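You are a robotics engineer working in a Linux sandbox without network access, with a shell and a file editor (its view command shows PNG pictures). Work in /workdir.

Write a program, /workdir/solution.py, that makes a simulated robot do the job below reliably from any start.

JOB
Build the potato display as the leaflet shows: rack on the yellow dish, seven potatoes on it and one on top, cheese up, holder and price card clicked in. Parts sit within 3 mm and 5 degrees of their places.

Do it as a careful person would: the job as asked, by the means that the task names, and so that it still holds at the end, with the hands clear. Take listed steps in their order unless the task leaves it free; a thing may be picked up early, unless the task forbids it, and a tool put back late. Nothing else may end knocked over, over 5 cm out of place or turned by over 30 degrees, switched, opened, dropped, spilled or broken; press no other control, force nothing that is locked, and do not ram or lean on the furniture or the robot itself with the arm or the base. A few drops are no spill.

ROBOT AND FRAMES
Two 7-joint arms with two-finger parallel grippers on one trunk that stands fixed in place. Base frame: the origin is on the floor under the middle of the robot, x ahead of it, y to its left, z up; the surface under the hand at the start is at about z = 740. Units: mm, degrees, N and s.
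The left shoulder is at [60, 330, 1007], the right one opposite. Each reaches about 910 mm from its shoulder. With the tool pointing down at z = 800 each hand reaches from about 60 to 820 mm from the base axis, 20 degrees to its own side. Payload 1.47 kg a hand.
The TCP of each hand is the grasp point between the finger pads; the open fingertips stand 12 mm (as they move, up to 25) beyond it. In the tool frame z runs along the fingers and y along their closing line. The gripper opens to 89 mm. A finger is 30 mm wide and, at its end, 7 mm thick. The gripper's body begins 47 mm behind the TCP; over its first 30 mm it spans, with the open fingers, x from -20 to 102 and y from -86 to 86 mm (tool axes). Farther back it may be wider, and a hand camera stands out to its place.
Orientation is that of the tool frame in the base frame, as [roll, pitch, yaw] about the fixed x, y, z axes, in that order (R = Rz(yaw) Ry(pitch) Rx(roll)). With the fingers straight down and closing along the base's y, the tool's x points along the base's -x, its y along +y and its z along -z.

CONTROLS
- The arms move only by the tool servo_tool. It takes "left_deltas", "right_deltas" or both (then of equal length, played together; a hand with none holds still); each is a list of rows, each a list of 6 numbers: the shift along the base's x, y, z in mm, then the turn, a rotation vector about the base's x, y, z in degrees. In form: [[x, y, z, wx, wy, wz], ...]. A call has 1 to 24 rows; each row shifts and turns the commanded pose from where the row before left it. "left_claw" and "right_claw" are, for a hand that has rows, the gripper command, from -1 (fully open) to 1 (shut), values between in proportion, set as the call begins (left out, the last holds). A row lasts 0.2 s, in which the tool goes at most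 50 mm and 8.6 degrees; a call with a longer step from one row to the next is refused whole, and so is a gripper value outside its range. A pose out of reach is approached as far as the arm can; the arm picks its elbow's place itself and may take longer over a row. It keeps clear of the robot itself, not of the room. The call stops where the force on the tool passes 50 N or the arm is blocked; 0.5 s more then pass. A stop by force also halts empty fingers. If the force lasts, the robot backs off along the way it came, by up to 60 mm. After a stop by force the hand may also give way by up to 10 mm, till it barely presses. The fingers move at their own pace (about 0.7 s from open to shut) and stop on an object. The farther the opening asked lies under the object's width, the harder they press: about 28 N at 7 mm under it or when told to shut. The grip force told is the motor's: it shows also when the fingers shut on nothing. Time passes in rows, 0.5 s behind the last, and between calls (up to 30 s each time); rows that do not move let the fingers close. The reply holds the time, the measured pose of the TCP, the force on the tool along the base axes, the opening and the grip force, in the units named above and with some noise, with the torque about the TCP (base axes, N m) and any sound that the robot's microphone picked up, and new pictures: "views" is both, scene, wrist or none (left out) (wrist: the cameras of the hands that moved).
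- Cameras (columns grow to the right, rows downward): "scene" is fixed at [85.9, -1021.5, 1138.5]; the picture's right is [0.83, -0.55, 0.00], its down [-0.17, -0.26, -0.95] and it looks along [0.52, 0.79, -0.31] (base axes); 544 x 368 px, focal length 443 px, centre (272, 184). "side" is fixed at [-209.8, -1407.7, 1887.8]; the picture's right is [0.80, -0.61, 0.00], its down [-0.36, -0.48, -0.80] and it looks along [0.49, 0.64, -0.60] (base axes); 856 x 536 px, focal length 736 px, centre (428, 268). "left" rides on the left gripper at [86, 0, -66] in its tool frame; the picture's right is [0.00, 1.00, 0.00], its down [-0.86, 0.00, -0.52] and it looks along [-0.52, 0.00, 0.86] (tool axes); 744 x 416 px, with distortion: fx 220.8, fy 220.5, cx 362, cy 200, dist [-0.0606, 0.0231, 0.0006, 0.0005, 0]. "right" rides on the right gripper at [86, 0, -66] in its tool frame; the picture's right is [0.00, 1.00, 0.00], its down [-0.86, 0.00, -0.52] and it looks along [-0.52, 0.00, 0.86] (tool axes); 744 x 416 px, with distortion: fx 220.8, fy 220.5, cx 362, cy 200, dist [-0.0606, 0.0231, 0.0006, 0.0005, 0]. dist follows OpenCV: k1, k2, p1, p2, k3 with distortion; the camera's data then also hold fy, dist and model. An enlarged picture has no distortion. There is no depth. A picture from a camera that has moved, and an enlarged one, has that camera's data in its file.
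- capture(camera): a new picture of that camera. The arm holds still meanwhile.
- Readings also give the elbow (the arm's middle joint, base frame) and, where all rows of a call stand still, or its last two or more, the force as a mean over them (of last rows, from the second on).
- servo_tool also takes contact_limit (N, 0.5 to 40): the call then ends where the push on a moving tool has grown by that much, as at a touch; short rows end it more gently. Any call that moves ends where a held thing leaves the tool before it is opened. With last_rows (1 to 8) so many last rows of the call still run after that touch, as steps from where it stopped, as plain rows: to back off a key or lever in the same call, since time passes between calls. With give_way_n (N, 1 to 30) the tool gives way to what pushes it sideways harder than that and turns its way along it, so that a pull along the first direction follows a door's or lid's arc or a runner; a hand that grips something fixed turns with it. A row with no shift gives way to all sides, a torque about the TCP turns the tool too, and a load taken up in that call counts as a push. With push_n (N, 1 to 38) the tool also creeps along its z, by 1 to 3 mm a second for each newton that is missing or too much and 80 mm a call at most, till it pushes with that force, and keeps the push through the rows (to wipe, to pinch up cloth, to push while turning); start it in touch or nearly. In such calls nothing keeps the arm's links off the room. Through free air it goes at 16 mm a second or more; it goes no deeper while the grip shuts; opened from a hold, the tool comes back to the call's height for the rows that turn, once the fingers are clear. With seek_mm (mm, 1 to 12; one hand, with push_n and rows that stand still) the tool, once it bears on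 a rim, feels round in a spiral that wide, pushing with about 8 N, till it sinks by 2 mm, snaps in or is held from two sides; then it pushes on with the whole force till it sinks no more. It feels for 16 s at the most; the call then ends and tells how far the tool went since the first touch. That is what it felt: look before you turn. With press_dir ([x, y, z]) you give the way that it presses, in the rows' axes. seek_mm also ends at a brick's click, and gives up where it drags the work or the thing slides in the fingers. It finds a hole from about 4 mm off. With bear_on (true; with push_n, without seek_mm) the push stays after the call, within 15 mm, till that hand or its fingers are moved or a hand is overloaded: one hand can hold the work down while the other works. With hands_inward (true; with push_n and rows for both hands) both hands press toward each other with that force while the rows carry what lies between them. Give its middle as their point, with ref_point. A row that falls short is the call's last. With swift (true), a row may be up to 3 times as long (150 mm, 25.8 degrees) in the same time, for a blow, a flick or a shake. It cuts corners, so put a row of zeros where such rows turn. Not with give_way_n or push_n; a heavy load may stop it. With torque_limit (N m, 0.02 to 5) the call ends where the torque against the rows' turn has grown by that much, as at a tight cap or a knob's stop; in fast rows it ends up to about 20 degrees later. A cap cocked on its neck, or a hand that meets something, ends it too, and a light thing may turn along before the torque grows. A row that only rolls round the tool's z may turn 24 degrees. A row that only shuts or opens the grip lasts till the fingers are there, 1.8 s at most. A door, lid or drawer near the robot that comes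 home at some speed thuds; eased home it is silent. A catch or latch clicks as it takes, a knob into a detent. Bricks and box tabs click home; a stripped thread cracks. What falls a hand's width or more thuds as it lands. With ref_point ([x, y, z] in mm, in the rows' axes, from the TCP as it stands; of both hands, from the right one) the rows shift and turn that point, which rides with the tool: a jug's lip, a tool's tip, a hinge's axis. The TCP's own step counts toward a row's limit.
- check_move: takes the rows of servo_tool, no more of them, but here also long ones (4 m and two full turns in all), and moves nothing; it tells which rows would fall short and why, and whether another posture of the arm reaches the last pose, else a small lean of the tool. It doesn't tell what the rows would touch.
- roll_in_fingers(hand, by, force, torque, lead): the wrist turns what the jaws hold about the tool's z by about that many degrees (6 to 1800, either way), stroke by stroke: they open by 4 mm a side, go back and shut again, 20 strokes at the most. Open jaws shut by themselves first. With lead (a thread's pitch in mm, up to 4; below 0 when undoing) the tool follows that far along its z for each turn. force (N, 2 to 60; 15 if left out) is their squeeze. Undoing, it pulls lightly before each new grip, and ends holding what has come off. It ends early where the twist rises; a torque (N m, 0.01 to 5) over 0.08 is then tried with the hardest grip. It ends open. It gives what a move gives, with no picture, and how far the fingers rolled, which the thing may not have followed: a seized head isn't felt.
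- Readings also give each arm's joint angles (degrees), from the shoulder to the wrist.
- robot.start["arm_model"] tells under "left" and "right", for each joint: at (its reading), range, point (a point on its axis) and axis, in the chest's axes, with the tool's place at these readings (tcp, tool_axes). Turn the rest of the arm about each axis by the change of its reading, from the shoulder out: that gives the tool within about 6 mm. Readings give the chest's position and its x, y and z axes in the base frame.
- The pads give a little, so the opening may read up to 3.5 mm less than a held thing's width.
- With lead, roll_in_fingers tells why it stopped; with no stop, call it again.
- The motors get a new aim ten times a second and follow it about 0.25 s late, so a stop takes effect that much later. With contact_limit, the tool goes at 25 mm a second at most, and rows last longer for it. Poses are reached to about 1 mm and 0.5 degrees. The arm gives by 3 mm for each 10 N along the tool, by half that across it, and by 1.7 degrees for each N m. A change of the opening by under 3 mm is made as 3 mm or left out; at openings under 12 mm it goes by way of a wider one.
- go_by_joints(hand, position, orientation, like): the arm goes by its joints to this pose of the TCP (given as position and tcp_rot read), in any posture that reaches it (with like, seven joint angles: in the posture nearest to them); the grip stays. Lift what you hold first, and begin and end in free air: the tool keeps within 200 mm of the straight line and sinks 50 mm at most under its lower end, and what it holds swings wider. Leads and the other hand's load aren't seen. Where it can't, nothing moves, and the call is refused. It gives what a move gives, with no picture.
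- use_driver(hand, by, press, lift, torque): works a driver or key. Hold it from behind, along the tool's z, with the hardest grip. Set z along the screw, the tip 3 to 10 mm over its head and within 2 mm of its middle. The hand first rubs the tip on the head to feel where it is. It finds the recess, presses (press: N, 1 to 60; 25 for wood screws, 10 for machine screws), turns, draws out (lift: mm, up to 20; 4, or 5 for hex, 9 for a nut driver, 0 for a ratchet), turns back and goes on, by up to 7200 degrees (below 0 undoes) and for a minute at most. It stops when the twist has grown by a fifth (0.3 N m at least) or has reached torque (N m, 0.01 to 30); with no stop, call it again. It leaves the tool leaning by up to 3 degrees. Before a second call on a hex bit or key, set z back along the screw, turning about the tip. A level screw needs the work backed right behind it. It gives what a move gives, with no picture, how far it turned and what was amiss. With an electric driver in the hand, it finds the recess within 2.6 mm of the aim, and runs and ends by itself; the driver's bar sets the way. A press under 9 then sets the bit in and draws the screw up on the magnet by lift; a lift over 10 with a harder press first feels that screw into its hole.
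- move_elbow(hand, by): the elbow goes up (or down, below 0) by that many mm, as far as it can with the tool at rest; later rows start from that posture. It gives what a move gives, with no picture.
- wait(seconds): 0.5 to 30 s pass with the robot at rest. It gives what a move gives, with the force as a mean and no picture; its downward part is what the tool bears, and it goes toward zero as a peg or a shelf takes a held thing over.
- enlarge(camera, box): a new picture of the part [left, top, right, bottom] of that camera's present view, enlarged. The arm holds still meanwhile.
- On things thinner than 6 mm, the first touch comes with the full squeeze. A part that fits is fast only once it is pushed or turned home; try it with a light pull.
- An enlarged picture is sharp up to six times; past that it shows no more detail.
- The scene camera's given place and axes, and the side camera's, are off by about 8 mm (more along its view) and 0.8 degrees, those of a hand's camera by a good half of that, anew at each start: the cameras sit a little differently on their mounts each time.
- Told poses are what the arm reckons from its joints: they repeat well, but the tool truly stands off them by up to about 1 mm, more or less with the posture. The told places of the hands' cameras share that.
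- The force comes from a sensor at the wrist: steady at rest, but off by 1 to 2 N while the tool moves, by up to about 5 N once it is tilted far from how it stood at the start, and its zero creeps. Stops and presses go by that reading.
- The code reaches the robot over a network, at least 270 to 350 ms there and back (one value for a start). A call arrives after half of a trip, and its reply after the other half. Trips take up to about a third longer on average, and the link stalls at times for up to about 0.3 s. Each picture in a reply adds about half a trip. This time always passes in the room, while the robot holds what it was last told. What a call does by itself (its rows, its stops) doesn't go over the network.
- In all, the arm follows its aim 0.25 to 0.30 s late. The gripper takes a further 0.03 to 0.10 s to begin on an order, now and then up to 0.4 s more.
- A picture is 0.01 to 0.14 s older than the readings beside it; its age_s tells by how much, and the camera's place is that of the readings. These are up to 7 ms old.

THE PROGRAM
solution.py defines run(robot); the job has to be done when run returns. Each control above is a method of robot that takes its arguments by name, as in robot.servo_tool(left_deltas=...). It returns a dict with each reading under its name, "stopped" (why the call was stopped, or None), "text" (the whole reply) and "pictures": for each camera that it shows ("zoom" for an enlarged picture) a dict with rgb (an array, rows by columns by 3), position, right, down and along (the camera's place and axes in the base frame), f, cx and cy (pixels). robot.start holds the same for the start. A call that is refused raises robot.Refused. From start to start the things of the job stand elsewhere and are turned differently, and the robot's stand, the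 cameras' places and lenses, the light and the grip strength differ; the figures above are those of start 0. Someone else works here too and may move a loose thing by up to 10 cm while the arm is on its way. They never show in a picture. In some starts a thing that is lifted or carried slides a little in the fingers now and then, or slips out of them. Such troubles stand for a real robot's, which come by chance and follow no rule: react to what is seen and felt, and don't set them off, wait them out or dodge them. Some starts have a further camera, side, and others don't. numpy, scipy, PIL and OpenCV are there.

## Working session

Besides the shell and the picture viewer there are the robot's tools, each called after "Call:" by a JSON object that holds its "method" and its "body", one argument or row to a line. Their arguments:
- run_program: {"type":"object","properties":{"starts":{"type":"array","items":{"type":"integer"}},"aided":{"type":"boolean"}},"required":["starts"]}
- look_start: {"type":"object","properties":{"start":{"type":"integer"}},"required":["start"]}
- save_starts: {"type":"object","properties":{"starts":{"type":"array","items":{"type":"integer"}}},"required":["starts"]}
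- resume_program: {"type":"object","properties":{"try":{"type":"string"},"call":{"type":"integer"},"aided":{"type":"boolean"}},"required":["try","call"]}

Start 0 reads:
clock: 0.0
left_position: [421.6, 190.2, 1045.0]
left_tcp_rot: [-180.0, 0.1, -179.9]
left_contact_force: [0.0, 0.0, 0.0]
left_wrist_torque: [0.0, 0.0, 0.0]
left_width: 88.7
left_gripper_force: 0.1
left_joint angles: [38.9, -18.5, -15.2, 122.2, -5.0, 75.8, -154.3]
left_elbow: [32.9, 369.0, 1300.9]
right_position: [436.9, -152.0, 1016.4]
right_tcp_rot: [-180.0, 0.0, -179.9]
right_contact_force: [0.0, 0.0, 0.0]
right_wrist_torque: [0.0, 0.0, 0.0]
right_width: 88.7
right_gripper_force: 0.1
right_joint angles: [83.3, -19.8, -51.0, 120.7, -16.0, 72.7, -141.2]
right_elbow: [93.1, -402.1, 1293.9]
chest position: [0.0, -0.0, 1007.0]
chest axes: [[1.0, 0.0004, 0.0], [-0.0004, 1.0, 0.0], [0.0, 0.0, 1.0]]
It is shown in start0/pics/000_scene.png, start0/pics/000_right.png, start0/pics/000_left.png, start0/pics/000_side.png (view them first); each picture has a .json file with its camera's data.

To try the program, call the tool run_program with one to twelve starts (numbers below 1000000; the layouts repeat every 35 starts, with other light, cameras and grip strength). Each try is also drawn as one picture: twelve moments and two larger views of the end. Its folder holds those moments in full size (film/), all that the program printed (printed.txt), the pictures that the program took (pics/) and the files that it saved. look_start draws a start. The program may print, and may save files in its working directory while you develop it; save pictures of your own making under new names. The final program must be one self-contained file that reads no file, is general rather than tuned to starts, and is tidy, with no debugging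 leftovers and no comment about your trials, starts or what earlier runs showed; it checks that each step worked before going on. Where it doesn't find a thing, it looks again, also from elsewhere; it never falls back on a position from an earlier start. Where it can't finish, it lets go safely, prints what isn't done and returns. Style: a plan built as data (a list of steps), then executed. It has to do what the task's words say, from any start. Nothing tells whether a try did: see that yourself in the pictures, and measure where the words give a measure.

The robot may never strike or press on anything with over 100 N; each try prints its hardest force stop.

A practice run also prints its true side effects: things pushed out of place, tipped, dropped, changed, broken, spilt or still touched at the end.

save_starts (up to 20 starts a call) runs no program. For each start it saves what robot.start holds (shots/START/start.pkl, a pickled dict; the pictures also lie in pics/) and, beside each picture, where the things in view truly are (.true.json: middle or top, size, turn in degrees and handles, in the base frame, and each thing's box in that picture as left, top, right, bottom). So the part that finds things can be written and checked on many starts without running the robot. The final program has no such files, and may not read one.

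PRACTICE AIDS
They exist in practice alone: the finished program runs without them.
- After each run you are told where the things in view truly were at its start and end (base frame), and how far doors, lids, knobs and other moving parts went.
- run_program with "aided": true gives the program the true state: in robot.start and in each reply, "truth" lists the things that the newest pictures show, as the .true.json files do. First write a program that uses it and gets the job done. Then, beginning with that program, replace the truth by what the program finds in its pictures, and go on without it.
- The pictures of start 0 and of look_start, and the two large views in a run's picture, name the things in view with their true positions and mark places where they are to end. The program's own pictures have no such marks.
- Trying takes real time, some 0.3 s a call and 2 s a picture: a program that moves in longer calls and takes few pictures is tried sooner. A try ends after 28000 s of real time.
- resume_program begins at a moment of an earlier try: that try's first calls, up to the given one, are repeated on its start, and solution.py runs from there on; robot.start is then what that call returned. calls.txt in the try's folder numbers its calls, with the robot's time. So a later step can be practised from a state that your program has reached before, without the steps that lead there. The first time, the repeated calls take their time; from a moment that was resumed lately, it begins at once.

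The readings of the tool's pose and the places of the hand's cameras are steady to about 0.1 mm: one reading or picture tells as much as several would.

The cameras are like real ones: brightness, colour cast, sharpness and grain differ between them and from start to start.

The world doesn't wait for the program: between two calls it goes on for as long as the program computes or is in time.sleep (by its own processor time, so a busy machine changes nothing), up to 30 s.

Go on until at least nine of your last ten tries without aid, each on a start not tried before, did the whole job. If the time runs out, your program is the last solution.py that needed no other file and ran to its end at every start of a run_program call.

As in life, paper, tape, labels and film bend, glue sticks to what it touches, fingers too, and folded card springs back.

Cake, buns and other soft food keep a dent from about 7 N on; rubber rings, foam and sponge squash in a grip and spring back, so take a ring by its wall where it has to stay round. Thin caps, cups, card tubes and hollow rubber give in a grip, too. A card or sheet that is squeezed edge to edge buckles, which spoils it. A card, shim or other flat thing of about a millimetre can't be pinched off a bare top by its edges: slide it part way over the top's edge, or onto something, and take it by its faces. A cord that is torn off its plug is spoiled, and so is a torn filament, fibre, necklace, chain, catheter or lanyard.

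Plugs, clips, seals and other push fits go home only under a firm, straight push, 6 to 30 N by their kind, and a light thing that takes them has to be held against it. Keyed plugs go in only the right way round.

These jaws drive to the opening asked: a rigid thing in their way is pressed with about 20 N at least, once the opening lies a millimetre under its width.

```bash
cd /workdir; ls -laR . | head -50; cat start0/pics/*.json; nproc; free -g; python3 -c "import numpy, scipy, cv2, PIL; print(numpy.__version__, scipy.__version__, cv2.__version__, PIL.__version__)"; python3 --version
```

```text
.:
total 16
drwxr-xr-x  4 agent agent 4096 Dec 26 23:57 .
drwxr-xr-x 22 root  root  4096 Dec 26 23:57 ..
drwxr-xr-x  2 agent agent 4096 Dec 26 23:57 pics
drwxr-xr-x  3 agent agent 4096 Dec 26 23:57 start0

./pics:
total 8
drwxr-xr-x 2 agent agent 4096 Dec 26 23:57 .
drwxr-xr-x 4 agent agent 4096 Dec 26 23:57 ..

./start0:
total 12
drwxr-xr-x 3 agent agent 4096 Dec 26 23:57 .
drwxr-xr-x 4 agent agent 4096 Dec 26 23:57 ..
drwxr-xr-x 2 agent agent 4096 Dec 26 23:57 pics

./start0/pics:
total 1744
drwxr-xr-x 2 agent agent   4096 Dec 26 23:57 .
drwxr-xr-x 3 agent agent   4096 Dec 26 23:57 ..
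-rw-r--r-- 1 agent agent    267 Jan  1  1970 000_left.json
-rw-r--r-- 1 agent agent 411046 Jan  1  1970 000_left.png
-rw-r--r-- 1 agent agent    274 Jan  1  1970 000_right.json
-rw-r--r-- 1 agent agent 387818 Jan  1  1970 000_right.png
-rw-r--r-- 1 agent agent    195 Jan  1  1970 000_scene.json
-rw-r--r-- 1 agent agent 309215 Jan  1  1970 000_scene.png
-rw-r--r-- 1 agent agent    197 Jan  1  1970 000_side.json
-rw-r--r-- 1 agent agent 646333 Jan  1  1970 000_side.png
{"position": [334.2, 189.7, 1111.2], "right": [-0.0003, 1.0, 0.0004], "down": [0.8547, -0.0, 0.519], "along": [0.519, 0.0005, -0.8547], "f": 220.8, "cx": 362.0, "cy": 200.0, "fy": 220.5, "dist": [-0.0606, 0.0231, 0.0006, 0.0005, 0], "model": "radial", "age_s": 0.105}{"position": [350.5, -151.7, 1083.1], "right": [-0.0004, 1.0, -0.0004], "down": [0.8552, 0.0006, 0.5183], "along": [0.5183, -0.0001, -0.8552], "f": 220.8, "cx": 362.0, "cy": 200.0, "fy": 220.5, "dist": [-0.0606, 0.0231, 0.0006, 0.0005, 0], "model": "radial", "age_s": 0.092}{"position": [85.9, -1021.5, 1138.5], "right": [0.835, -0.5502, 0.0], "down": [-0.1723, -0.2615, -0.9497], "along": [0.5226, 0.793, -0.3132], "f": 443.2, "cx": 272.0, "cy": 184.0, "age_s": 0.101}{"position": [-209.8, -1407.7, 1887.8], "right": [0.7955, -0.606, 0.0], "down": [-0.3623, -0.4756, -0.8016], "along": [0.4857, 0.6376, -0.5979], "f": 736.3, "cx": 428.0, "cy": 268.0, "age_s": 0.09}2
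               total        used        free      shared  buff/cache   available
Mem:               3           0           3           0           0           3
Swap:              0           0           0
2.3.5 1.16.1 4.12.0 12.3.0
Python 3.13.15
```

View /workdir/start0/pics/000_scene.png

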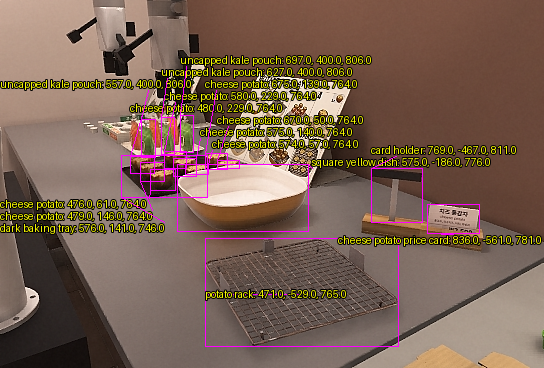

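View /workdir/start0/pics/000_right.png

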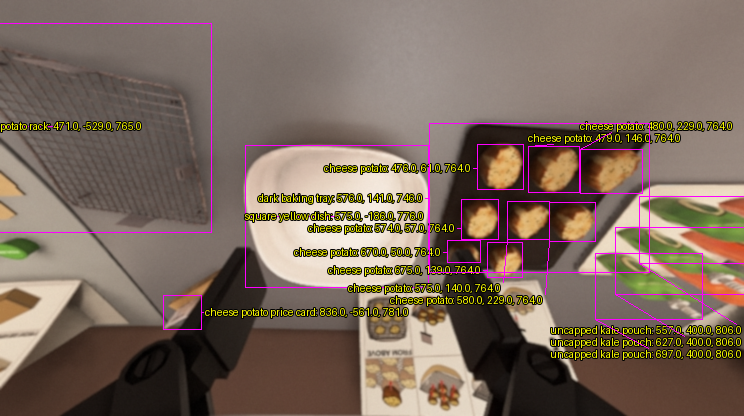

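View /workdir/start0/pics/000_left.png

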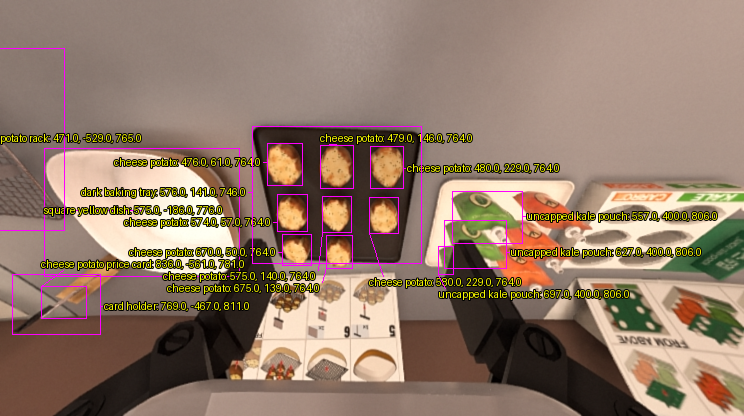

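View /workdir/start0/pics/000_side.png

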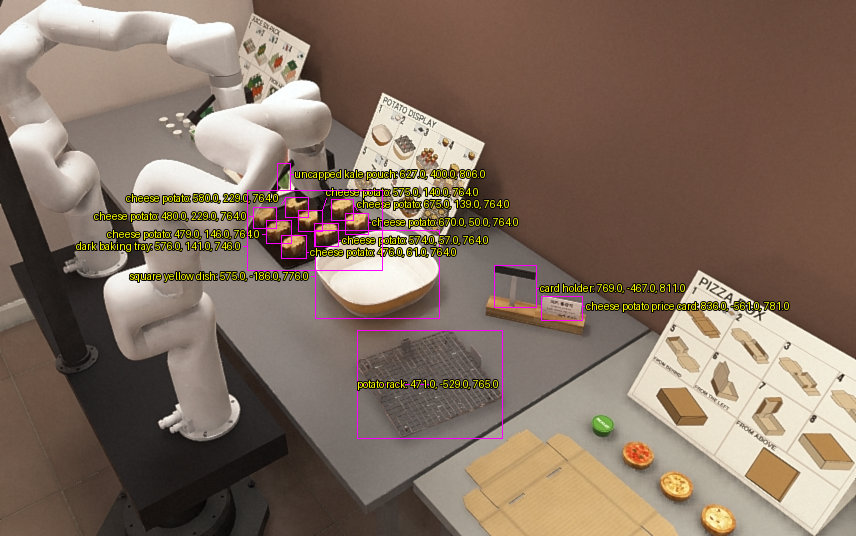

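Call:
{"method": "save_starts", "body": {
  "starts": [0,1,2,3,4,5,6,7,8,9,10,11,12,13,14,15,16,17,18,19]
}}

```text
shots/0: start.pkl, pics/000_scene.true.json, pics/000_right.true.json, pics/000_left.true.json, pics/000_side.true.json
shots/1: start.pkl, pics/000_scene.true.json, pics/000_right.true.json, pics/000_left.true.json, pics/000_side.true.json
shots/2: start.pkl, pics/000_scene.true.json, pics/000_right.true.json, pics/000_left.true.json, pics/000_side.true.json
shots/3: start.pkl, pics/000_scene.true.json, pics/000_right.true.json, pics/000_left.true.json, pics/000_side.true.json
shots/4: start.pkl, pics/000_scene.true.json, pics/000_right.true.json, pics/000_left.true.json, pics/000_side.true.json
shots/5: start.pkl, pics/000_scene.true.json, pics/000_right.true.json, pics/000_left.true.json, pics/000_side.true.json
shots/6: start.pkl, pics/000_scene.true.json, pics/000_right.true.json, pics/000_left.true.json, pics/000_side.true.json
shots/7: start.pkl, pics/000_scene.true.json, pics/000_right.true.json, pics/000_left.true.json, pics/000_side.true.json
shots/8: start.pkl, pics/000_scene.true.json, pics/000_right.true.json, pics/000_left.true.json, pics/000_side.true.json
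shots/9: start.pkl, pics/000_scene.true.json, pics/000_right.true.json, pics/000_left.true.json, pics/000_side.true.json
shots/10: start.pkl, pics/000_scene.true.json, pics/000_right.true.json, pics/000_left.true.json, pics/000_side.true.json
shots/11: start.pkl, pics/000_scene.true.json, pics/000_right.true.json, pics/000_left.true.json, pics/000_side.true.json
shots/12: start.pkl, pics/000_scene.true.json, pics/000_right.true.json, pics/000_left.true.json, pics/000_side.true.json
shots/13: start.pkl, pics/000_scene.true.json, pics/000_right.true.json, pics/000_left.true.json, pics/000_side.true.json
shots/14: start.pkl, pics/000_scene.true.json, pics/000_right.true.json, pics/000_left.true.json, pics/000_side.true.json
shots/15: start.pkl, pics/000_scene.true.json, pics/000_right.true.json, pics/000_left.true.json, pics/000_side.true.json
shots/16: start.pkl, pics/000_scene.true.json, pics/000_right.true.json, pics/000_left.true.json, pics/000_side.true.json
shots/17: start.pkl, pics/000_scene.true.json, pics/000_right.true.json, pics/000_left.true.json, pics/000_side.true.json
shots/18: start.pkl, pics/000_scene.true.json, pics/000_right.true.json, pics/000_left.true.json, pics/000_side.true.json
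shots/19: start.pkl, pics/000_scene.true.json, pics/000_right.true.json, pics/000_left.true.json, pics/000_side.true.json
```

```bash
cd /workdir; ls -R shots | head -40; cat shots/0/pics/*scene.true.json; python3 -c "
import pickle
s=pickle.load(open('shots/0/start.pkl','rb'))
for k,v in s.items():
    if k=='pictures':
        for c,p in v.items(): print(c,{a:(b if a!='rgb' else b.shape) for a,b in p.items()})
    else: print(k,v)
"
```

```text
shots:
0
1
10
11
12
13
14
15
16
17
18
19
2
3
4
5
6
7
8
9

shots/0:
pics
start.pkl

shots/0/pics:
000_left.json
000_left.png
000_left.true.json
000_right.json
000_right.png
000_right.true.json
000_scene.json
000_scene.png
000_scene.true.json
000_side.json
000_side.png
000_side.true.json

{"time_s": 0.0, "things": [{"name": "square yellow dish", "centre": [575.0, -186.0, 776.0], "size": [270.0, 270.0, 71.0], "yaw": -93.0, "tilt": 0, "foot_top_z": [740.0, 811.0], "box": [177, 164, 308, 231]}, {"name": "potato rack", "centre": [471.0, -529.0, 765.0], "size": [237.0, 235.0, 51.0], "yaw": -11.0, "tilt": 0, "foot_top_z": [739.0, 790.0], "box": [205, 238, 398, 346]}, {"name": "cheese potato", "centre": [476.0, 61.0, 764.0], "size": [67.0, 53.0, 40.0], "yaw": -179.0, "tilt": 0, "foot_top_z": [744.0, 783.0], "box": [150, 169, 175, 190]}, {"name": "cheese potato", "centre": [479.0, 146.0, 764.0], "size": [67.0, 53.0, 40.0], "yaw": 174.0, "tilt": 0, "foot_top_z": [744.0, 783.0], "box": [140, 162, 164, 181]}, {"name": "cheese potato", "centre": [480.0, 229.0, 764.0], "size": [67.0, 53.0, 40.0], "yaw": -1.0, "tilt": 0, "foot_top_z": [744.0, 783.0], "box": [130, 156, 154, 173]}, {"name": "cheese potato", "centre": [574.0, 57.0, 764.0], "size": [67.0, 53.0, 40.0], "yaw": 178.0, "tilt": 0, "foot_top_z": [744.0, 783.0], "box": [185, 164, 208, 174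]}, {"name": "cheese potato", "centre": [575.0, 140.0, 764.0], "size": [67.0, 53.0, 40.0], "yaw": -6.0, "tilt": 0, "foot_top_z": [744.0, 783.0], "box": [173, 158, 196, 176]}, {"name": "cheese potato", "centre": [580.0, 229.0, 764.0], "size": [67.0, 53.0, 40.0], "yaw": -177.0, "tilt": 0, "foot_top_z": [744.0, 783.0], "box": [164, 151, 186, 168]}, {"name": "cheese potato", "centre": [670.0, 50.0, 764.0], "size": [67.0, 53.0, 40.0], "yaw": 2.0, "tilt": 0, "foot_top_z": [744.0, 783.0], "box": [217, 160, 239, 168]}, {"name": "cheese potato", "centre": [675.0, 139.0, 764.0], "size": [67.0, 53.0, 40.0], "yaw": 176.0, "tilt": 0, "foot_top_z": [744.0, 783.0], "box": [205, 153, 227, 169]}, {"name": "card holder", "centre": [769.0, -467.0, 811.0], "size": [97.0, 9.0, 131.0], "yaw": -55.0, "tilt": 1, "foot_top_z": [746.0, 877.0], "box": [371, 168, 422, 222]}, {"name": "cheese potato price card", "centre": [836.0, -561.0, 781.0], "size": [90.0, 2.0, 70.0], "yaw": -55.0, "tilt": 0, "foot_top_z": [746.0, 816.0], "box": [427, 204, 479, 233]}, {"name": "dark baking tray", "centre": [576.0, 141.0, 746.0], "size": [280.0, 305.0, 12.0], "yaw": -92.0, "tilt": 0, "foot_top_z": [740.0, 752.0], "box": [121, 155, 207, 197]}, {"name": "uncapped kale pouch", "centre": [557.0, 400.0, 806.0], "size": [88.0, 36.0, 124.0], "yaw": -87.0, "tilt": 0, "foot_top_z": [744.0, 868.0], "box": [141, 119, 155, 157]}, {"name": "uncapped kale pouch", "centre": [627.0, 400.0, 806.0], "size": [88.0, 36.0, 124.0], "yaw": -92.0, "tilt": 0, "foot_top_z": [744.0, 868.0], "box": [161, 117, 174, 154]}, {"name": "uncapped kale pouch", "centre": [697.0, 400.0, 806.0], "size": [88.0, 36.0, 124.0], "yaw": -89.0, "tilt": 0, "foot_top_z": [744.0, 868.0], "box": [180, 115, 193, 152]}]}stopped None
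text clock: 0.0
left_position: [421.6, 190.2, 1045.0]
left_tcp_rot: [-180.0, 0.1, -179.9]
left_contact_force: [0.0, 0.0, 0.0]
left_wrist_torque: [0.0, 0.0, 0.0]
left_width: 88.7
left_gripper_force: 0.1
left_joint angles: [38.9, -18.5, -15.2, 122.2, -5.0, 75.8, -154.3]
left_elbow: [32.9, 369.0, 1300.9]
right_position: [436.9, -152.0, 1016.4]
right_tcp_rot: [-180.0, 0.0, -179.9]
right_contact_force: [0.0, 0.0, 0.0]
right_wrist_torque: [0.0, 0.0, 0.0]
right_width: 88.7
right_gripper_force: 0.1
right_joint angles: [83.3, -19.8, -51.0, 120.7, -16.0, 72.7, -141.2]
right_elbow: [93.1, -402.1, 1293.9]
chest position: [0.0, -0.0, 1007.0]
chest axes: [[1.0, 0.0004, 0.0], [-0.0004, 1.0, 0.0], [0.0, 0.0, 1.0]]
clock 0.0
left_position [421.6, 190.2, 1045.0]
left_tcp_rot [-180.0, 0.1, -179.9]
left_contact_force [0.0, 0.0, 0.0]
left_wrist_torque [0.0, 0.0, 0.0]
left_width 88.7
left_gripper_force 0.1
left_joint angles [38.9, -18.5, -15.2, 122.2, -5.0, 75.8, -154.3]
left_elbow [32.9, 369.0, 1300.9]
right_position [436.9, -152.0, 1016.4]
right_tcp_rot [-180.0, 0.0, -179.9]
right_contact_force [0.0, 0.0, 0.0]
right_wrist_torque [0.0, 0.0, 0.0]
right_width 88.7
right_gripper_force 0.1
right_joint angles [83.3, -19.8, -51.0, 120.7, -16.0, 72.7, -141.2]
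right_elbow [93.1, -402.1, 1293.9]
chest position [0.0, -0.0, 1007.0]
chest axes [[1.0, 0.0004, 0.0], [-0.0004, 1.0, 0.0], [0.0, 0.0, 1.0]]
scene {'position': array([   85.9, -1021.5,  1138.5]), 'right': array([ 0.835 , -0.5502,  0.    ]), 'down': array([-0.1723, -0.2615, -0.9497]), 'along': array([ 0.5226,  0.793 , -0.3132]), 'f': 443.2, 'cx': 272.0, 'cy': 184.0, 'age_s': 0.101, 'rgb': (368, 544, 3)}
right {'position': array([ 350.5, -151.7, 1083.1]), 'right': array([-4.e-04,  1.e+00, -4.e-04]), 'down': array([8.552e-01, 6.000e-04, 5.183e-01]), 'along': array([ 5.183e-01, -1.000e-04, -8.552e-01]), 'f': 220.8, 'cx': 362.0, 'cy': 200.0, 'fy': 220.5, 'dist': array([-0.0606,  0.0231,  0.0006,  0.0005,  0.    ]), 'model': 'radial', 'age_s': 0.092, 'rgb': (416, 744, 3)}
left {'position': array([ 334.2,  189.7, 1111.2]), 'right': array([-3.e-04,  1.e+00,  4.e-04]), 'down': array([ 0.8547, -0.    ,  0.519 ]), 'along': array([ 5.190e-01,  5.000e-04, -8.547e-01]), 'f': 220.8, 'cx': 362.0, 'cy': 200.0, 'fy': 220.5, 'dist': array([-0.0606,  0.0231,  0.0006,  0.0005,  0.    ]), 'model': 'radial', 'age_s': 0.105, 'rgb': (416, 744, 3)}
side {'position': array([ -209.8, -1407.7,  1887.8]), 'right': array([ 0.7955, -0.606 ,  0.    ]), 'down': array([-0.3623, -0.4756, -0.8016]), 'along': array([ 0.4857,  0.6376, -0.5979]), 'f': 736.3, 'cx': 428.0, 'cy': 268.0, 'age_s': 0.09, 'rgb': (536, 856, 3)}
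arm_model {'left': {'at': [38.85, -18.5, -15.15, 122.16, -4.98, 75.77, -154.29], 'range': [[-175.0, 175.0], [-116.0, 118.0], [-175.0, 175.0], [-3.0, 181.0], [-175.0, 175.0], [-95.0, 178.0], [-175.0, 175.0]], 'point': [[60.0, 330.0, 0.0], [60.0, 330.0, 0.0], [-12.4, 388.3, 277.9], [33.6, 368.9, 293.9], [352.9, 222.9, 284.7], [352.9, 222.9, 284.7], [421.4, 190.0, 187.8]], 'axis': [[0.0, 0.0, -1.0], [0.6273, 0.7787, 0.0], [0.2471, -0.1991, -0.9483], [0.4125, 0.9072, -0.0829], [-0.8738, 0.4198, 0.2454], [0.4333, 0.9013, 0.0011], [-0.0009, -0.0008, 1.0]], 'slides': [False, False, False, False, False, False, False], 'tcp': [421.6, 190.1, 38.0], 'tool_axes': [[-1.0, -0.0006, -0.0009], [-0.0006, 1.0, 0.0008], [0.0009, 0.0008, -1.0]]}, 'right': {'at': [83.28, -19.76, -50.99, 120.72, -15.98, 72.68, -141.17], 'range': [[-175.0, 175.0], [-116.0, 118.0], [-175.0, 175.0], [-3.0, 181.0], [-175.0, 175.0], [-95.0, 178.0], [-175.0, 175.0]], 'point': [[60.0, -330.0, 0.0], [60.0, -330.0, 0.0], [48.4, -428.4, 275.7], [92.6, -402.3, 286.9], [377.8, -199.8, 256.1], [377.8, -199.8, 256.1], [437.0, -152.1, 159.1]], 'axis': [[0.0, 0.0, 1.0], [-0.9931, 0.1171, 0.0], [-0.0396, -0.3358, 0.9411], [-0.5395, 0.7999, 0.2627], [0.7433, 0.5991, -0.2977], [-0.6276, 0.7786, -0.0001], [0.0001, -0.0001, -1.0]], 'slides': [False, False, False, False, False, False, False], 'tcp': [437.0, -152.1, 9.3], 'tool_axes': [[-1.0, -0.0007, -0.0001], [-0.0007, 1.0, -0.0001], [0.0001, -0.0001, -1.0]]}}
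```

```bash
cd /workdir; python3 -c "
import json,glob,pickle,os
for s in range(20):
    st=pickle.load(open(f'shots/{s}/start.pkl','rb'))
    things={}
    for f in glob.glob(f'shots/{s}/pics/*.true.json'):
        for t in json.load(open(f))['things']:
            things[(t['name'],tuple(t['centre']))]=t
    print('---',s,list(st['pictures']),st['left_position'],st['right_position'],st['chest position'],st['chest axes'][0], st['pictures']['scene']['position'], st['pictures']['scene']['f'])
    pot=[]
    for k,t in things.items():
        if t['name']=='cheese potato': pot.append((t['centre'],t['yaw'],t['size']))
        elif 'kale' in t['name'] or 'pouch' in t['name']: pass
        else: print('  ',t['name'],t['centre'],t['size'],t['yaw'],t['tilt'],t['foot_top_z'], {a:b for a,b in t.items() if a not in ('name','centre','size','yaw','tilt','foot_top_z','box')})
    print('   pot',len(pot),[(int(c[0]),int(c[1]),int(y)) for c,y,s in pot], set(tuple(s) for c,y,s in pot))
"

```

```text
--- 0 ['scene', 'right', 'left', 'side'] [421.6, 190.2, 1045.0] [436.9, -152.0, 1016.4] [0.0, -0.0, 1007.0] [1.0, 0.0004, 0.0] [   85.9 -1021.5  1138.5] 443.2
   square yellow dish [575.0, -186.0, 776.0] [270.0, 270.0, 71.0] -93.0 0 [740.0, 811.0] {}
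   potato rack [471.0, -529.0, 765.0] [237.0, 235.0, 51.0] -11.0 0 [739.0, 790.0] {}
   card holder [769.0, -467.0, 811.0] [97.0, 9.0, 131.0] -55.0 1 [746.0, 877.0] {}
   cheese potato price card [836.0, -561.0, 781.0] [90.0, 2.0, 70.0] -55.0 0 [746.0, 816.0] {}
   dark baking tray [576.0, 141.0, 746.0] [280.0, 305.0, 12.0] -92.0 0 [740.0, 752.0] {}
   pot 8 [(476, 61, -179), (479, 146, 174), (480, 229, -1), (574, 57, 178), (575, 140, -6), (580, 229, -177), (670, 50, 2), (675, 139, 176)] {(67.0, 53.0, 40.0)}
--- 1 ['scene', 'right', 'left', 'side'] [368.8, 133.4, 1078.7] [417.0, -200.5, 1018.6] [0.0, -0.0, 1006.8] [1.0, 0.0004, 0.0] [ 253.2  969.8 1360.8] 505.5
   square yellow dish [597.0, -164.0, 776.0] [270.0, 270.0, 71.0] -87.0 0 [740.0, 811.0] {}
   potato rack [484.0, -495.0, 765.0] [237.0, 235.0, 51.0] 53.0 0 [739.0, 790.0] {}
   card holder [818.0, -361.0, 811.0] [97.0, 9.0, 131.0] -66.0 1 [746.0, 877.0] {}
   cheese potato price card [866.0, -465.0, 781.0] [90.0, 2.0, 70.0] -66.0 0 [746.0, 816.0] {}
   dark baking tray [625.0, 152.0, 746.0] [280.0, 305.0, 12.0] -89.0 0 [740.0, 752.0] {}
   pot 8 [(528, 66, -176), (528, 152, 177), (525, 235, 2), (626, 67, -179), (623, 150, -3), (625, 239, -174), (723, 65, 5), (724, 154, 179)] {(67.0, 53.0, 40.0)}
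--- 2 ['scene', 'right', 'left', 'side'] [445.1, 126.0, 993.3] [356.4, -163.8, 1100.2] [0.1, -0.1, 1006.8] [1.0, 0.0, 0.0] [ 251.   637.5 1194.1] 484.6
   square yellow dish [684.0, -232.0, 776.0] [270.0, 270.0, 71.0] -93.0 0 [740.0, 811.0] {}
   potato rack [586.0, -555.0, 765.0] [237.0, 235.0, 51.0] 159.0 0 [739.0, 790.0] {}
   card holder [857.0, -487.0, 811.0] [97.0, 9.0, 131.0] -102.0 1 [746.0, 877.0] {}
   cheese potato price card [834.0, -600.0, 781.0] [90.0, 2.0, 70.0] -102.0 0 [746.0, 816.0] {}
   dark baking tray [620.0, 73.0, 746.0] [280.0, 305.0, 12.0] -91.0 0 [740.0, 752.0] {}
   pot 8 [(521, -10, -178), (523, 76, 175), (522, 159, 0), (620, -11, 179), (619, 71, -5), (622, 161, -176), (716, -16, 3), (719, 73, 177)] {(67.0, 53.0, 40.0)}
--- 3 ['scene', 'right', 'left', 'side'] [429.6, 171.4, 1006.8] [420.1, -194.4, 1041.6] [0.1, -0.1, 1006.9] [1.0, 0.0004, 0.0] [ 314.2  708.  1125.8] 470.8
   square yellow dish [627.0, -176.0, 776.0] [270.0, 270.0, 71.0] -91.0 0 [740.0, 811.0] {}
   potato rack [606.0, -517.0, 765.0] [237.0, 235.0, 51.0] -112.0 0 [739.0, 790.0] {}
   card holder [873.0, -411.0, 811.0] [97.0, 9.0, 131.0] -104.0 1 [746.0, 877.0] {}
   cheese potato price card [847.0, -523.0, 781.0] [90.0, 2.0, 70.0] -104.0 0 [746.0, 816.0] {}
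   dark baking tray [580.0, 141.0, 746.0] [280.0, 305.0, 12.0] -90.0 0 [740.0, 752.0] {}
   pot 8 [(484, 57, -177), (484, 143, 176), (481, 225, 1), (582, 57, -180), (579, 140, -4), (581, 229, -175), (678, 54, 4), (679, 143, 178)] {(67.0, 53.0, 40.0)}
--- 4 ['scene', 'right', 'left', 'side'] [359.3, 156.3, 1102.7] [416.3, -203.0, 1088.9] [0.1, -0.1, 1007.0] [1.0, 0.0004, 0.0] [  158.9 -1025.1  1279.1] 467.6
   square yellow dish [589.0, -199.0, 776.0] [270.0, 270.0, 71.0] -87.0 0 [740.0, 811.0] {}
   potato rack [463.0, -528.0, 765.0] [237.0, 235.0, 51.0] -51.0 0 [739.0, 790.0] {}
   card holder [832.0, -350.0, 811.0] [97.0, 9.0, 131.0] -89.0 1 [746.0, 877.0] {}
   cheese potato price card [836.0, -465.0, 781.0] [90.0, 2.0, 70.0] -89.0 0 [746.0, 816.0] {}
   dark baking tray [596.0, 148.0, 746.0] [280.0, 305.0, 12.0] -84.0 0 [740.0, 752.0] {}
   pot 8 [(509, 53, -171), (500, 139, -178), (488, 221, 7), (606, 64, -174), (595, 146, 2), (587, 235, -169), (702, 71, 10), (694, 160, -176)] {(67.0, 53.0, 40.0)}
--- 5 ['scene', 'right', 'left', 'side'] [433.0, 163.4, 1007.3] [438.0, -149.5, 1028.5] [-0.1, 0.2, 1007.0] [1.0, 0.0004, 0.0] [  263.8 -1053.1  1233.8] 466.8
   square yellow dish [607.0, -158.0, 776.0] [270.0, 270.0, 71.0] -85.0 0 [740.0, 811.0] {}
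   potato rack [537.0, -483.0, 765.0] [237.0, 235.0, 51.0] 26.0 0 [739.0, 790.0] {}
   card holder [802.0, -420.0, 811.0] [97.0, 9.0, 131.0] -65.0 1 [746.0, 877.0] {}
   cheese potato price card [850.0, -524.0, 781.0] [90.0, 2.0, 70.0] -65.0 0 [746.0, 816.0] {}
   dark baking tray [553.0, 162.0, 746.0] [280.0, 305.0, 12.0] -96.0 0 [740.0, 752.0] {}
   pot 8 [(449, 87, 177), (457, 173, 170), (463, 255, -5), (546, 77, 174), (552, 160, -10), (563, 249, 179), (641, 65, -2), (652, 153, 172)] {(67.0, 53.0, 40.0)}
--- 6 ['scene', 'right', 'left', 'side'] [402.6, 227.8, 1051.5] [447.8, -116.3, 1052.0] [-0.2, -0.2, 1006.9] [1.0, 0.0, 0.0] [  -8.3 -832.2 1245.9] 443.3
   square yellow dish [555.0, -167.0, 776.0] [270.0, 270.0, 71.0] 70.0 0 [740.0, 811.0] {}
   potato rack [568.0, -481.0, 765.0] [237.0, 235.0, 51.0] -91.0 0 [739.0, 790.0] {}
   card holder [861.0, -382.0, 811.0] [97.0, 9.0, 131.0] -85.0 1 [746.0, 877.0] {}
   cheese potato price card [872.0, -497.0, 781.0] [90.0, 2.0, 70.0] -85.0 0 [746.0, 816.0] {}
   dark baking tray [620.0, 167.0, 746.0] [280.0, 305.0, 12.0] -88.0 0 [740.0, 752.0] {}
   pot 8 [(526, 79, -175), (523, 165, 178), (517, 248, 3), (624, 83, -178), (619, 166, -2), (617, 255, -173), (720, 84, 6), (719, 173, -180)] {(67.0, 53.0, 40.0)}
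--- 7 ['scene', 'right', 'left', 'side'] [423.1, 257.5, 1073.1] [378.6, -101.1, 1080.6] [0.2, 0.1, 1006.9] [1.0, 0.0004, 0.0] [ 115.9 -815.4 1303.5] 428.3
   square yellow dish [626.0, -149.0, 776.0] [270.0, 270.0, 71.0] -88.0 0 [740.0, 811.0] {}
   potato rack [486.0, -444.0, 765.0] [237.0, 235.0, 51.0] -175.0 0 [739.0, 790.0] {}
   card holder [901.0, -319.0, 811.0] [97.0, 9.0, 131.0] -123.0 1 [746.0, 877.0] {}
   cheese potato price card [840.0, -416.0, 781.0] [90.0, 2.0, 70.0] -123.0 0 [746.0, 816.0] {}
   dark baking tray [613.0, 181.0, 746.0] [280.0, 305.0, 12.0] -89.0 0 [740.0, 752.0] {}
   pot 8 [(518, 94, -176), (517, 180, 177), (513, 263, 2), (616, 97, -179), (612, 179, -3), (612, 269, -174), (712, 95, 5), (712, 185, 179)] {(67.0, 53.0, 40.0)}
--- 8 ['scene', 'right', 'left', 'side'] [421.2, 192.3, 1014.4] [431.8, -167.1, 1012.7] [-0.2, -0.1, 1007.2] [1.0, 0.0004, 0.0] [  117.1 -1414.7  1377.6] 505.5
   square yellow dish [598.0, -212.0, 776.0] [270.0, 270.0, 71.0] -90.0 0 [740.0, 811.0] {}
   potato rack [537.0, -542.0, 765.0] [237.0, 235.0, 51.0] -104.0 0 [739.0, 790.0] {}
   card holder [792.0, -497.0, 811.0] [97.0, 9.0, 131.0] -98.0 1 [746.0, 877.0] {}
   cheese potato price card [776.0, -611.0, 781.0] [90.0, 2.0, 70.0] -98.0 0 [746.0, 816.0] {}
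   dark baking tray [530.0, 103.0, 746.0] [280.0, 305.0, 12.0] -84.0 0 [740.0, 752.0] {}
   pot 8 [(443, 9, -171), (434, 94, -178), (422, 176, 7), (541, 20, -174), (529, 102, 2), (521, 191, -169), (636, 27, 10), (628, 116, -176)] {(67.0, 53.0, 40.0)}
--- 9 ['scene', 'right', 'left', 'side'] [464.2, 258.5, 1052.7] [373.3, -117.8, 1079.3] [-0.0, 0.0, 1007.0] [1.0, 0.0004, 0.0] [ -147.1 -1195.8  1352.2] 505.5
   square yellow dish [635.0, -116.0, 776.0] [270.0, 270.0, 71.0] -91.0 0 [740.0, 811.0] {}
   potato rack [498.0, -452.0, 765.0] [237.0, 235.0, 51.0] -87.0 0 [739.0, 790.0] {}
   card holder [745.0, -421.0, 811.0] [97.0, 9.0, 131.0] -68.0 1 [746.0, 877.0] {}
   cheese potato price card [789.0, -527.0, 781.0] [90.0, 2.0, 70.0] -68.0 0 [746.0, 816.0] {}
   dark baking tray [613.0, 204.0, 746.0] [280.0, 305.0, 12.0] -86.0 0 [740.0, 752.0] {}
   pot 8 [(522, 113, -173), (516, 198, -180), (508, 281, 5), (620, 120, -176), (612, 202, 0), (608, 291, -171), (716, 123, 8), (712, 212, -178)] {(67.0, 53.0, 40.0)}
--- 10 ['scene', 'right', 'left', 'side'] [433.0, 163.1, 995.2] [422.3, -189.4, 1044.2] [0.0, 0.1, 1006.9] [1.0, 0.0004, 0.0] [ 130.7  657.7 1078.7] 505.5
   square yellow dish [636.0, -175.0, 776.0] [270.0, 270.0, 71.0] -92.0 0 [740.0, 811.0] {}
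   potato rack [581.0, -522.0, 765.0] [237.0, 235.0, 51.0] 87.0 0 [739.0, 790.0] {}
   card holder [850.0, -399.0, 811.0] [97.0, 9.0, 131.0] -109.0 1 [746.0, 877.0] {}
   cheese potato price card [814.0, -509.0, 781.0] [90.0, 2.0, 70.0] -109.0 0 [746.0, 816.0] {}
   dark baking tray [574.0, 155.0, 746.0] [280.0, 305.0, 12.0] -96.0 0 [740.0, 752.0] {}
   pot 8 [(468, 82, 177), (478, 167, 170), (485, 250, -5), (565, 71, 174), (572, 153, -10), (584, 242, 179), (661, 57, -2), (672, 146, 172)] {(67.0, 53.0, 40.0)}
--- 11 ['scene', 'right', 'left', 'side'] [348.8, 178.3, 1101.0] [445.1, -127.0, 1055.8] [-0.0, -0.1, 1007.1] [1.0, 0.0004, 0.0] [ 232.6 -992.8 1200.4] 459.8
   square yellow dish [579.0, -114.0, 776.0] [270.0, 270.0, 71.0] -85.0 0 [740.0, 811.0] {}
   potato rack [507.0, -452.0, 765.0] [237.0, 235.0, 51.0] -56.0 0 [739.0, 790.0] {}
   card holder [823.0, -383.0, 811.0] [97.0, 9.0, 131.0] -63.0 1 [746.0, 877.0] {}
   cheese potato price card [876.0, -485.0, 781.0] [90.0, 2.0, 70.0] -63.0 0 [746.0, 816.0] {}
   dark baking tray [603.0, 205.0, 746.0] [280.0, 305.0, 12.0] -89.0 0 [740.0, 752.0] {}
   pot 8 [(507, 120, -176), (506, 206, 177), (503, 288, 2), (605, 121, -179), (602, 203, -3), (603, 293, -174), (701, 118, 5), (702, 208, 179)] {(67.0, 53.0, 40.0)}
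--- 12 ['scene', 'right', 'left', 'side'] [427.2, 178.2, 1018.2] [428.7, -174.6, 1048.4] [-0.0, -0.2, 1007.1] [1.0, 0.0004, 0.0] [  17.7  657.4 1130.9] 505.5
   square yellow dish [469.0, -177.0, 776.0] [270.0, 270.0, 71.0] 8.0 0 [740.0, 811.0] {}
   potato rack [445.0, -517.0, 765.0] [237.0, 235.0, 51.0] -108.0 0 [739.0, 790.0] {}
   card holder [751.0, -326.0, 811.0] [97.0, 9.0, 131.0] -78.0 1 [746.0, 877.0] {}
   cheese potato price card [776.0, -438.0, 781.0] [90.0, 2.0, 70.0] -78.0 0 [746.0, 816.0] {}
   dark baking tray [615.0, 144.0, 746.0] [280.0, 305.0, 12.0] -89.0 0 [740.0, 752.0] {}
   pot 8 [(520, 58, -176), (518, 144, 177), (514, 226, 2), (618, 60, -179), (614, 142, -3), (614, 232, -174), (714, 58, 5), (714, 148, 179)] {(67.0, 53.0, 40.0)}
--- 13 ['scene', 'right', 'left', 'side'] [412.3, 210.3, 1046.8] [430.5, -170.1, 1059.0] [0.1, -0.1, 1007.1] [1.0, 0.0004, 0.0] [ 399.6  757.  1076.3] 484.5
   square yellow dish [631.0, -143.0, 776.0] [270.0, 270.0, 71.0] 88.0 0 [740.0, 811.0] {}
   potato rack [519.0, -437.0, 765.0] [237.0, 235.0, 51.0] -3.0 0 [739.0, 790.0] {}
   card holder [796.0, -363.0, 811.0] [97.0, 9.0, 131.0] -95.0 1 [746.0, 877.0] {}
   cheese potato price card [788.0, -478.0, 781.0] [90.0, 2.0, 70.0] -95.0 0 [746.0, 816.0] {}
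   dark baking tray [609.0, 162.0, 746.0] [280.0, 305.0, 12.0] -87.0 0 [740.0, 752.0] {}
   pot 8 [(516, 73, -174), (512, 159, 179), (506, 242, 4), (614, 78, -177), (608, 160, -1), (606, 250, -172), (710, 79, 7), (708, 168, -179)] {(67.0, 53.0, 40.0)}
--- 14 ['scene', 'right', 'left', 'side'] [407.4, 219.6, 1085.7] [417.9, -198.2, 1025.3] [0.1, 0.0, 1007.1] [1.0, 0.0004, 0.0] [ 117.6  997.2 1238.9] 505.5
   square yellow dish [618.0, -187.0, 776.0] [270.0, 270.0, 71.0] -6.0 0 [740.0, 811.0] {}
   potato rack [594.0, -505.0, 765.0] [237.0, 235.0, 51.0] -80.0 0 [739.0, 790.0] {}
   card holder [874.0, -386.0, 811.0] [97.0, 9.0, 131.0] -68.0 1 [746.0, 877.0] {}
   cheese potato price card [918.0, -492.0, 781.0] [90.0, 2.0, 70.0] -68.0 0 [746.0, 816.0] {}
   dark baking tray [582.0, 149.0, 746.0] [280.0, 305.0, 12.0] -90.0 0 [740.0, 752.0] {}
   pot 8 [(484, 66, -177), (485, 152, 176), (484, 235, 1), (583, 65, 180), (581, 148, -4), (584, 237, -175), (679, 61, 4), (681, 150, 178)] {(67.0, 53.0, 40.0)}
--- 15 ['scene', 'right', 'left', 'side'] [432.3, 165.7, 1027.8] [370.7, -125.5, 1085.7] [-0.1, 0.1, 1007.0] [1.0, 0.0004, 0.0] [ 301.4  621.1 1241.6] 416.1
   square yellow dish [623.0, -203.0, 776.0] [270.0, 270.0, 71.0] -88.0 0 [740.0, 811.0] {}
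   potato rack [504.0, -522.0, 765.0] [237.0, 235.0, 51.0] -160.0 0 [739.0, 790.0] {}
   card holder [923.0, -389.0, 811.0] [97.0, 9.0, 131.0] -116.0 1 [746.0, 877.0] {}
   cheese potato price card [874.0, -493.0, 781.0] [90.0, 2.0, 70.0] -116.0 0 [746.0, 816.0] {}
   dark baking tray [613.0, 134.0, 746.0] [280.0, 305.0, 12.0] -88.0 0 [740.0, 752.0] {}
   pot 8 [(518, 46, -175), (516, 132, 178), (511, 215, 3), (616, 49, -178), (612, 132, -2), (611, 221, -173), (713, 49, 6), (712, 139, 180)] {(67.0, 53.0, 40.0)}
--- 16 ['scene', 'right', 'left', 'side'] [414.3, 205.8, 1017.7] [370.4, -127.9, 1070.9] [0.0, -0.0, 1006.9] [1.0, 0.0004, 0.0] [ -250.7 -1117.   1460.2] 505.5
   square yellow dish [529.0, -212.0, 776.0] [270.0, 270.0, 71.0] 167.0 0 [740.0, 811.0] {}
   potato rack [512.0, -542.0, 765.0] [237.0, 235.0, 51.0] -73.0 0 [739.0, 790.0] {}
   card holder [821.0, -385.0, 811.0] [97.0, 9.0, 131.0] -68.0 1 [746.0, 877.0] {}
   cheese potato price card [865.0, -492.0, 781.0] [90.0, 2.0, 70.0] -68.0 0 [746.0, 816.0] {}
   dark baking tray [542.0, 139.0, 746.0] [280.0, 305.0, 12.0] -98.0 0 [740.0, 752.0] {}
   pot 8 [(434, 68, 175), (446, 153, 168), (455, 236, -7), (532, 55, 172), (540, 138, -12), (554, 226, 177), (627, 39, -4), (640, 128, 170)] {(67.0, 53.0, 40.0)}
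--- 17 ['scene', 'right', 'left', 'side'] [424.8, 183.4, 1034.8] [428.8, -175.0, 1049.8] [-0.1, 0.1, 1006.9] [1.0, 0.0004, 0.0] [  85.3 -968.3 1109.9] 482.9
   square yellow dish [595.0, -209.0, 776.0] [270.0, 270.0, 71.0] 4.0 0 [740.0, 811.0] {}
   potato rack [480.0, -515.0, 765.0] [237.0, 235.0, 51.0] -164.0 0 [739.0, 790.0] {}
   card holder [834.0, -303.0, 811.0] [97.0, 9.0, 131.0] -54.0 1 [746.0, 877.0] {}
   cheese potato price card [903.0, -395.0, 781.0] [90.0, 2.0, 70.0] -54.0 0 [746.0, 816.0] {}
   dark baking tray [613.0, 163.0, 746.0] [280.0, 305.0, 12.0] -95.0 0 [740.0, 752.0] {}
   pot 8 [(509, 87, 178), (517, 173, 171), (522, 256, -4), (606, 78, 175), (612, 161, -9), (622, 250, 180), (702, 67, -1), (712, 155, 173)] {(67.0, 53.0, 40.0)}
--- 18 ['scene', 'right', 'left', 'side'] [385.9, 65.7, 1052.4] [403.3, -228.5, 1088.4] [0.0, 0.1, 1006.9] [1.0, 0.0004, 0.0] [ 250.5  943.3 1149.9] 505.5
   square yellow dish [597.0, -293.0, 776.0] [270.0, 270.0, 71.0] 177.0 0 [740.0, 811.0] {}
   potato rack [592.0, -632.0, 765.0] [237.0, 235.0, 51.0] 46.0 0 [739.0, 790.0] {}
   card holder [839.0, -455.0, 811.0] [97.0, 9.0, 131.0] -104.0 1 [746.0, 877.0] {}
   cheese potato price card [813.0, -567.0, 781.0] [90.0, 2.0, 70.0] -104.0 0 [746.0, 816.0] {}
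   dark baking tray [550.0, 10.0, 746.0] [280.0, 305.0, 12.0] -91.0 0 [740.0, 752.0] {}
   pot 8 [(452, -73, -178), (453, 13, 175), (452, 96, 0), (550, -74, 179), (549, 8, -5), (552, 98, -176), (646, -79, 3), (649, 10, 177)] {(67.0, 53.0, 40.0)}
--- 19 ['scene', 'right', 'left', 'side'] [344.1, 185.7, 1103.6] [440.9, -142.0, 1029.7] [-0.1, -0.2, 1007.0] [1.0, 0.0004, 0.0] [ 169.8  660.4 1222.3] 437.6
   square yellow dish [608.0, -155.0, 776.0] [270.0, 270.0, 71.0] -92.0 0 [740.0, 811.0] {}
   potato rack [486.0, -489.0, 765.0] [237.0, 235.0, 51.0] -80.0 0 [739.0, 790.0] {}
   card holder [719.0, -402.0, 811.0] [97.0, 9.0, 131.0] -89.0 1 [746.0, 877.0] {}
   cheese potato price card [722.0, -516.0, 781.0] [90.0, 2.0, 70.0] -89.0 0 [746.0, 816.0] {}
   dark baking tray [546.0, 171.0, 746.0] [280.0, 305.0, 12.0] -88.0 0 [740.0, 752.0] {}
   pot 8 [(451, 84, -175), (449, 170, 178), (444, 253, 3), (549, 87, -178), (545, 169, -2), (544, 259, -173), (645, 86, 6), (645, 175, 180)] {(67.0, 53.0, 40.0)}
```

```bash
cd /workdir; python3 -c "
from PIL import Image
import os
ims=[Image.open(f'shots/{s}/pics/000_scene.png') for s in range(12)]
W=Image.new('RGB',(544*3,368*4))
for i,im in enumerate(ims): W.paste(im,((i%3)*544,(i//3)*368))
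W.save('pics/scenes.png')
"

```

```text
(no output)
```

View /workdir/pics/scenes.png

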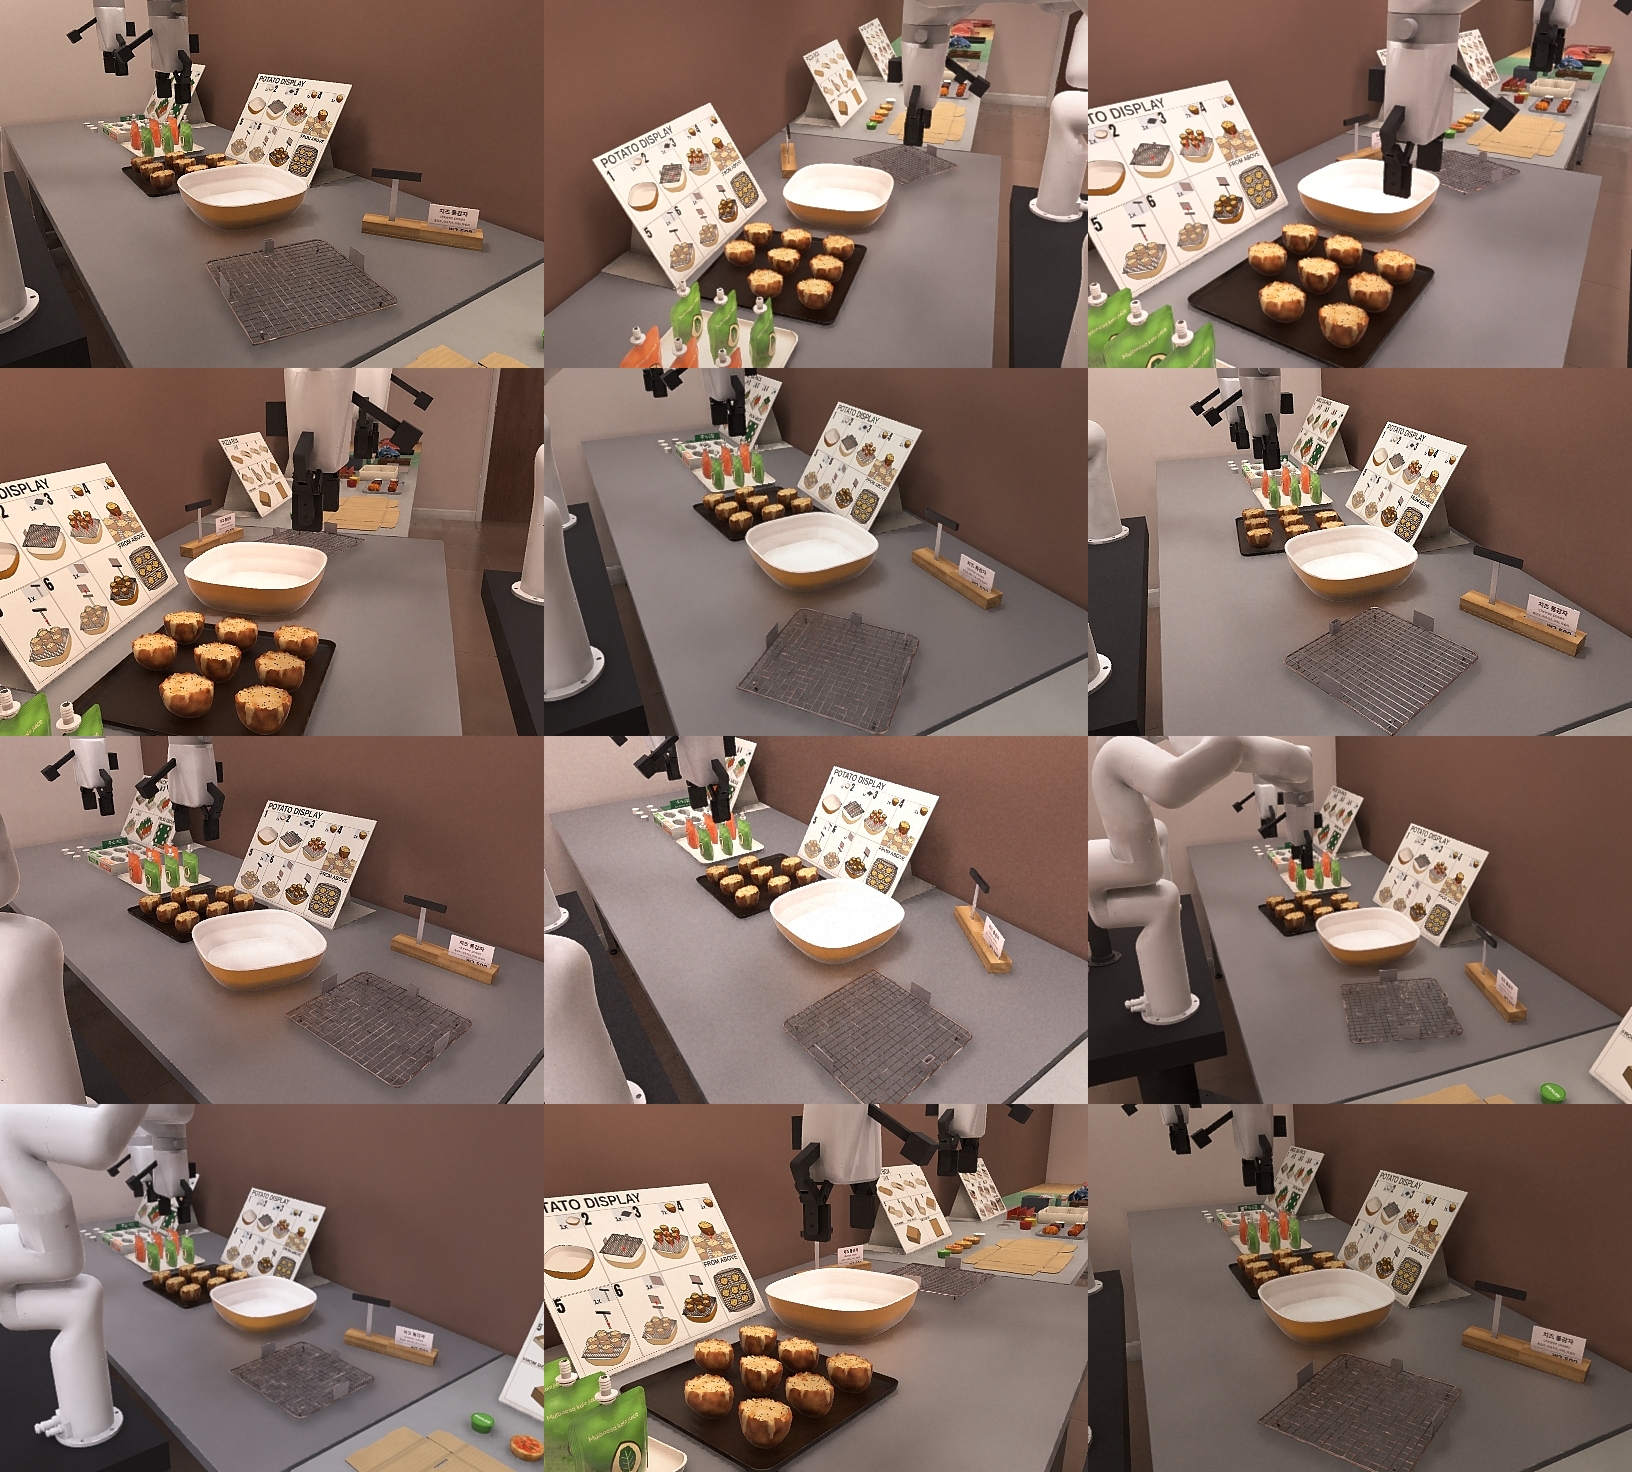

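```bash
cd /workdir; cat > solution.py <<'EOF'
import numpy as np
from PIL import Image
def run(robot):
    print([m for m in dir(robot) if not m.startswith('_')])
    print(robot.start.get('truth'))
    def z(cam,box,name):
        r=robot.enlarge(camera=cam,box=box)
        p=r['pictures']['zoom']
        print(name,p['rgb'].shape,{k:v for k,v in p.items() if k!='rgb'})
        print(r['text'])
        Image.fromarray(p['rgb']).save(name+'.png')
    z('scene',[0,75,230,290],'leaf_all')
    z('scene',[130,170,230,240],'leaf_above')
    z('scene',[130,100,230,170],'leaf_4')
    z('scene',[80,100,180,170],'leaf_3')
    z('scene',[30,100,130,175],'leaf_2')
    z('scene',[90,175,190,250],'leaf_7')
    z('scene',[20,175,130,275],'leaf_56')
EOF
```

```text
(no output)
```

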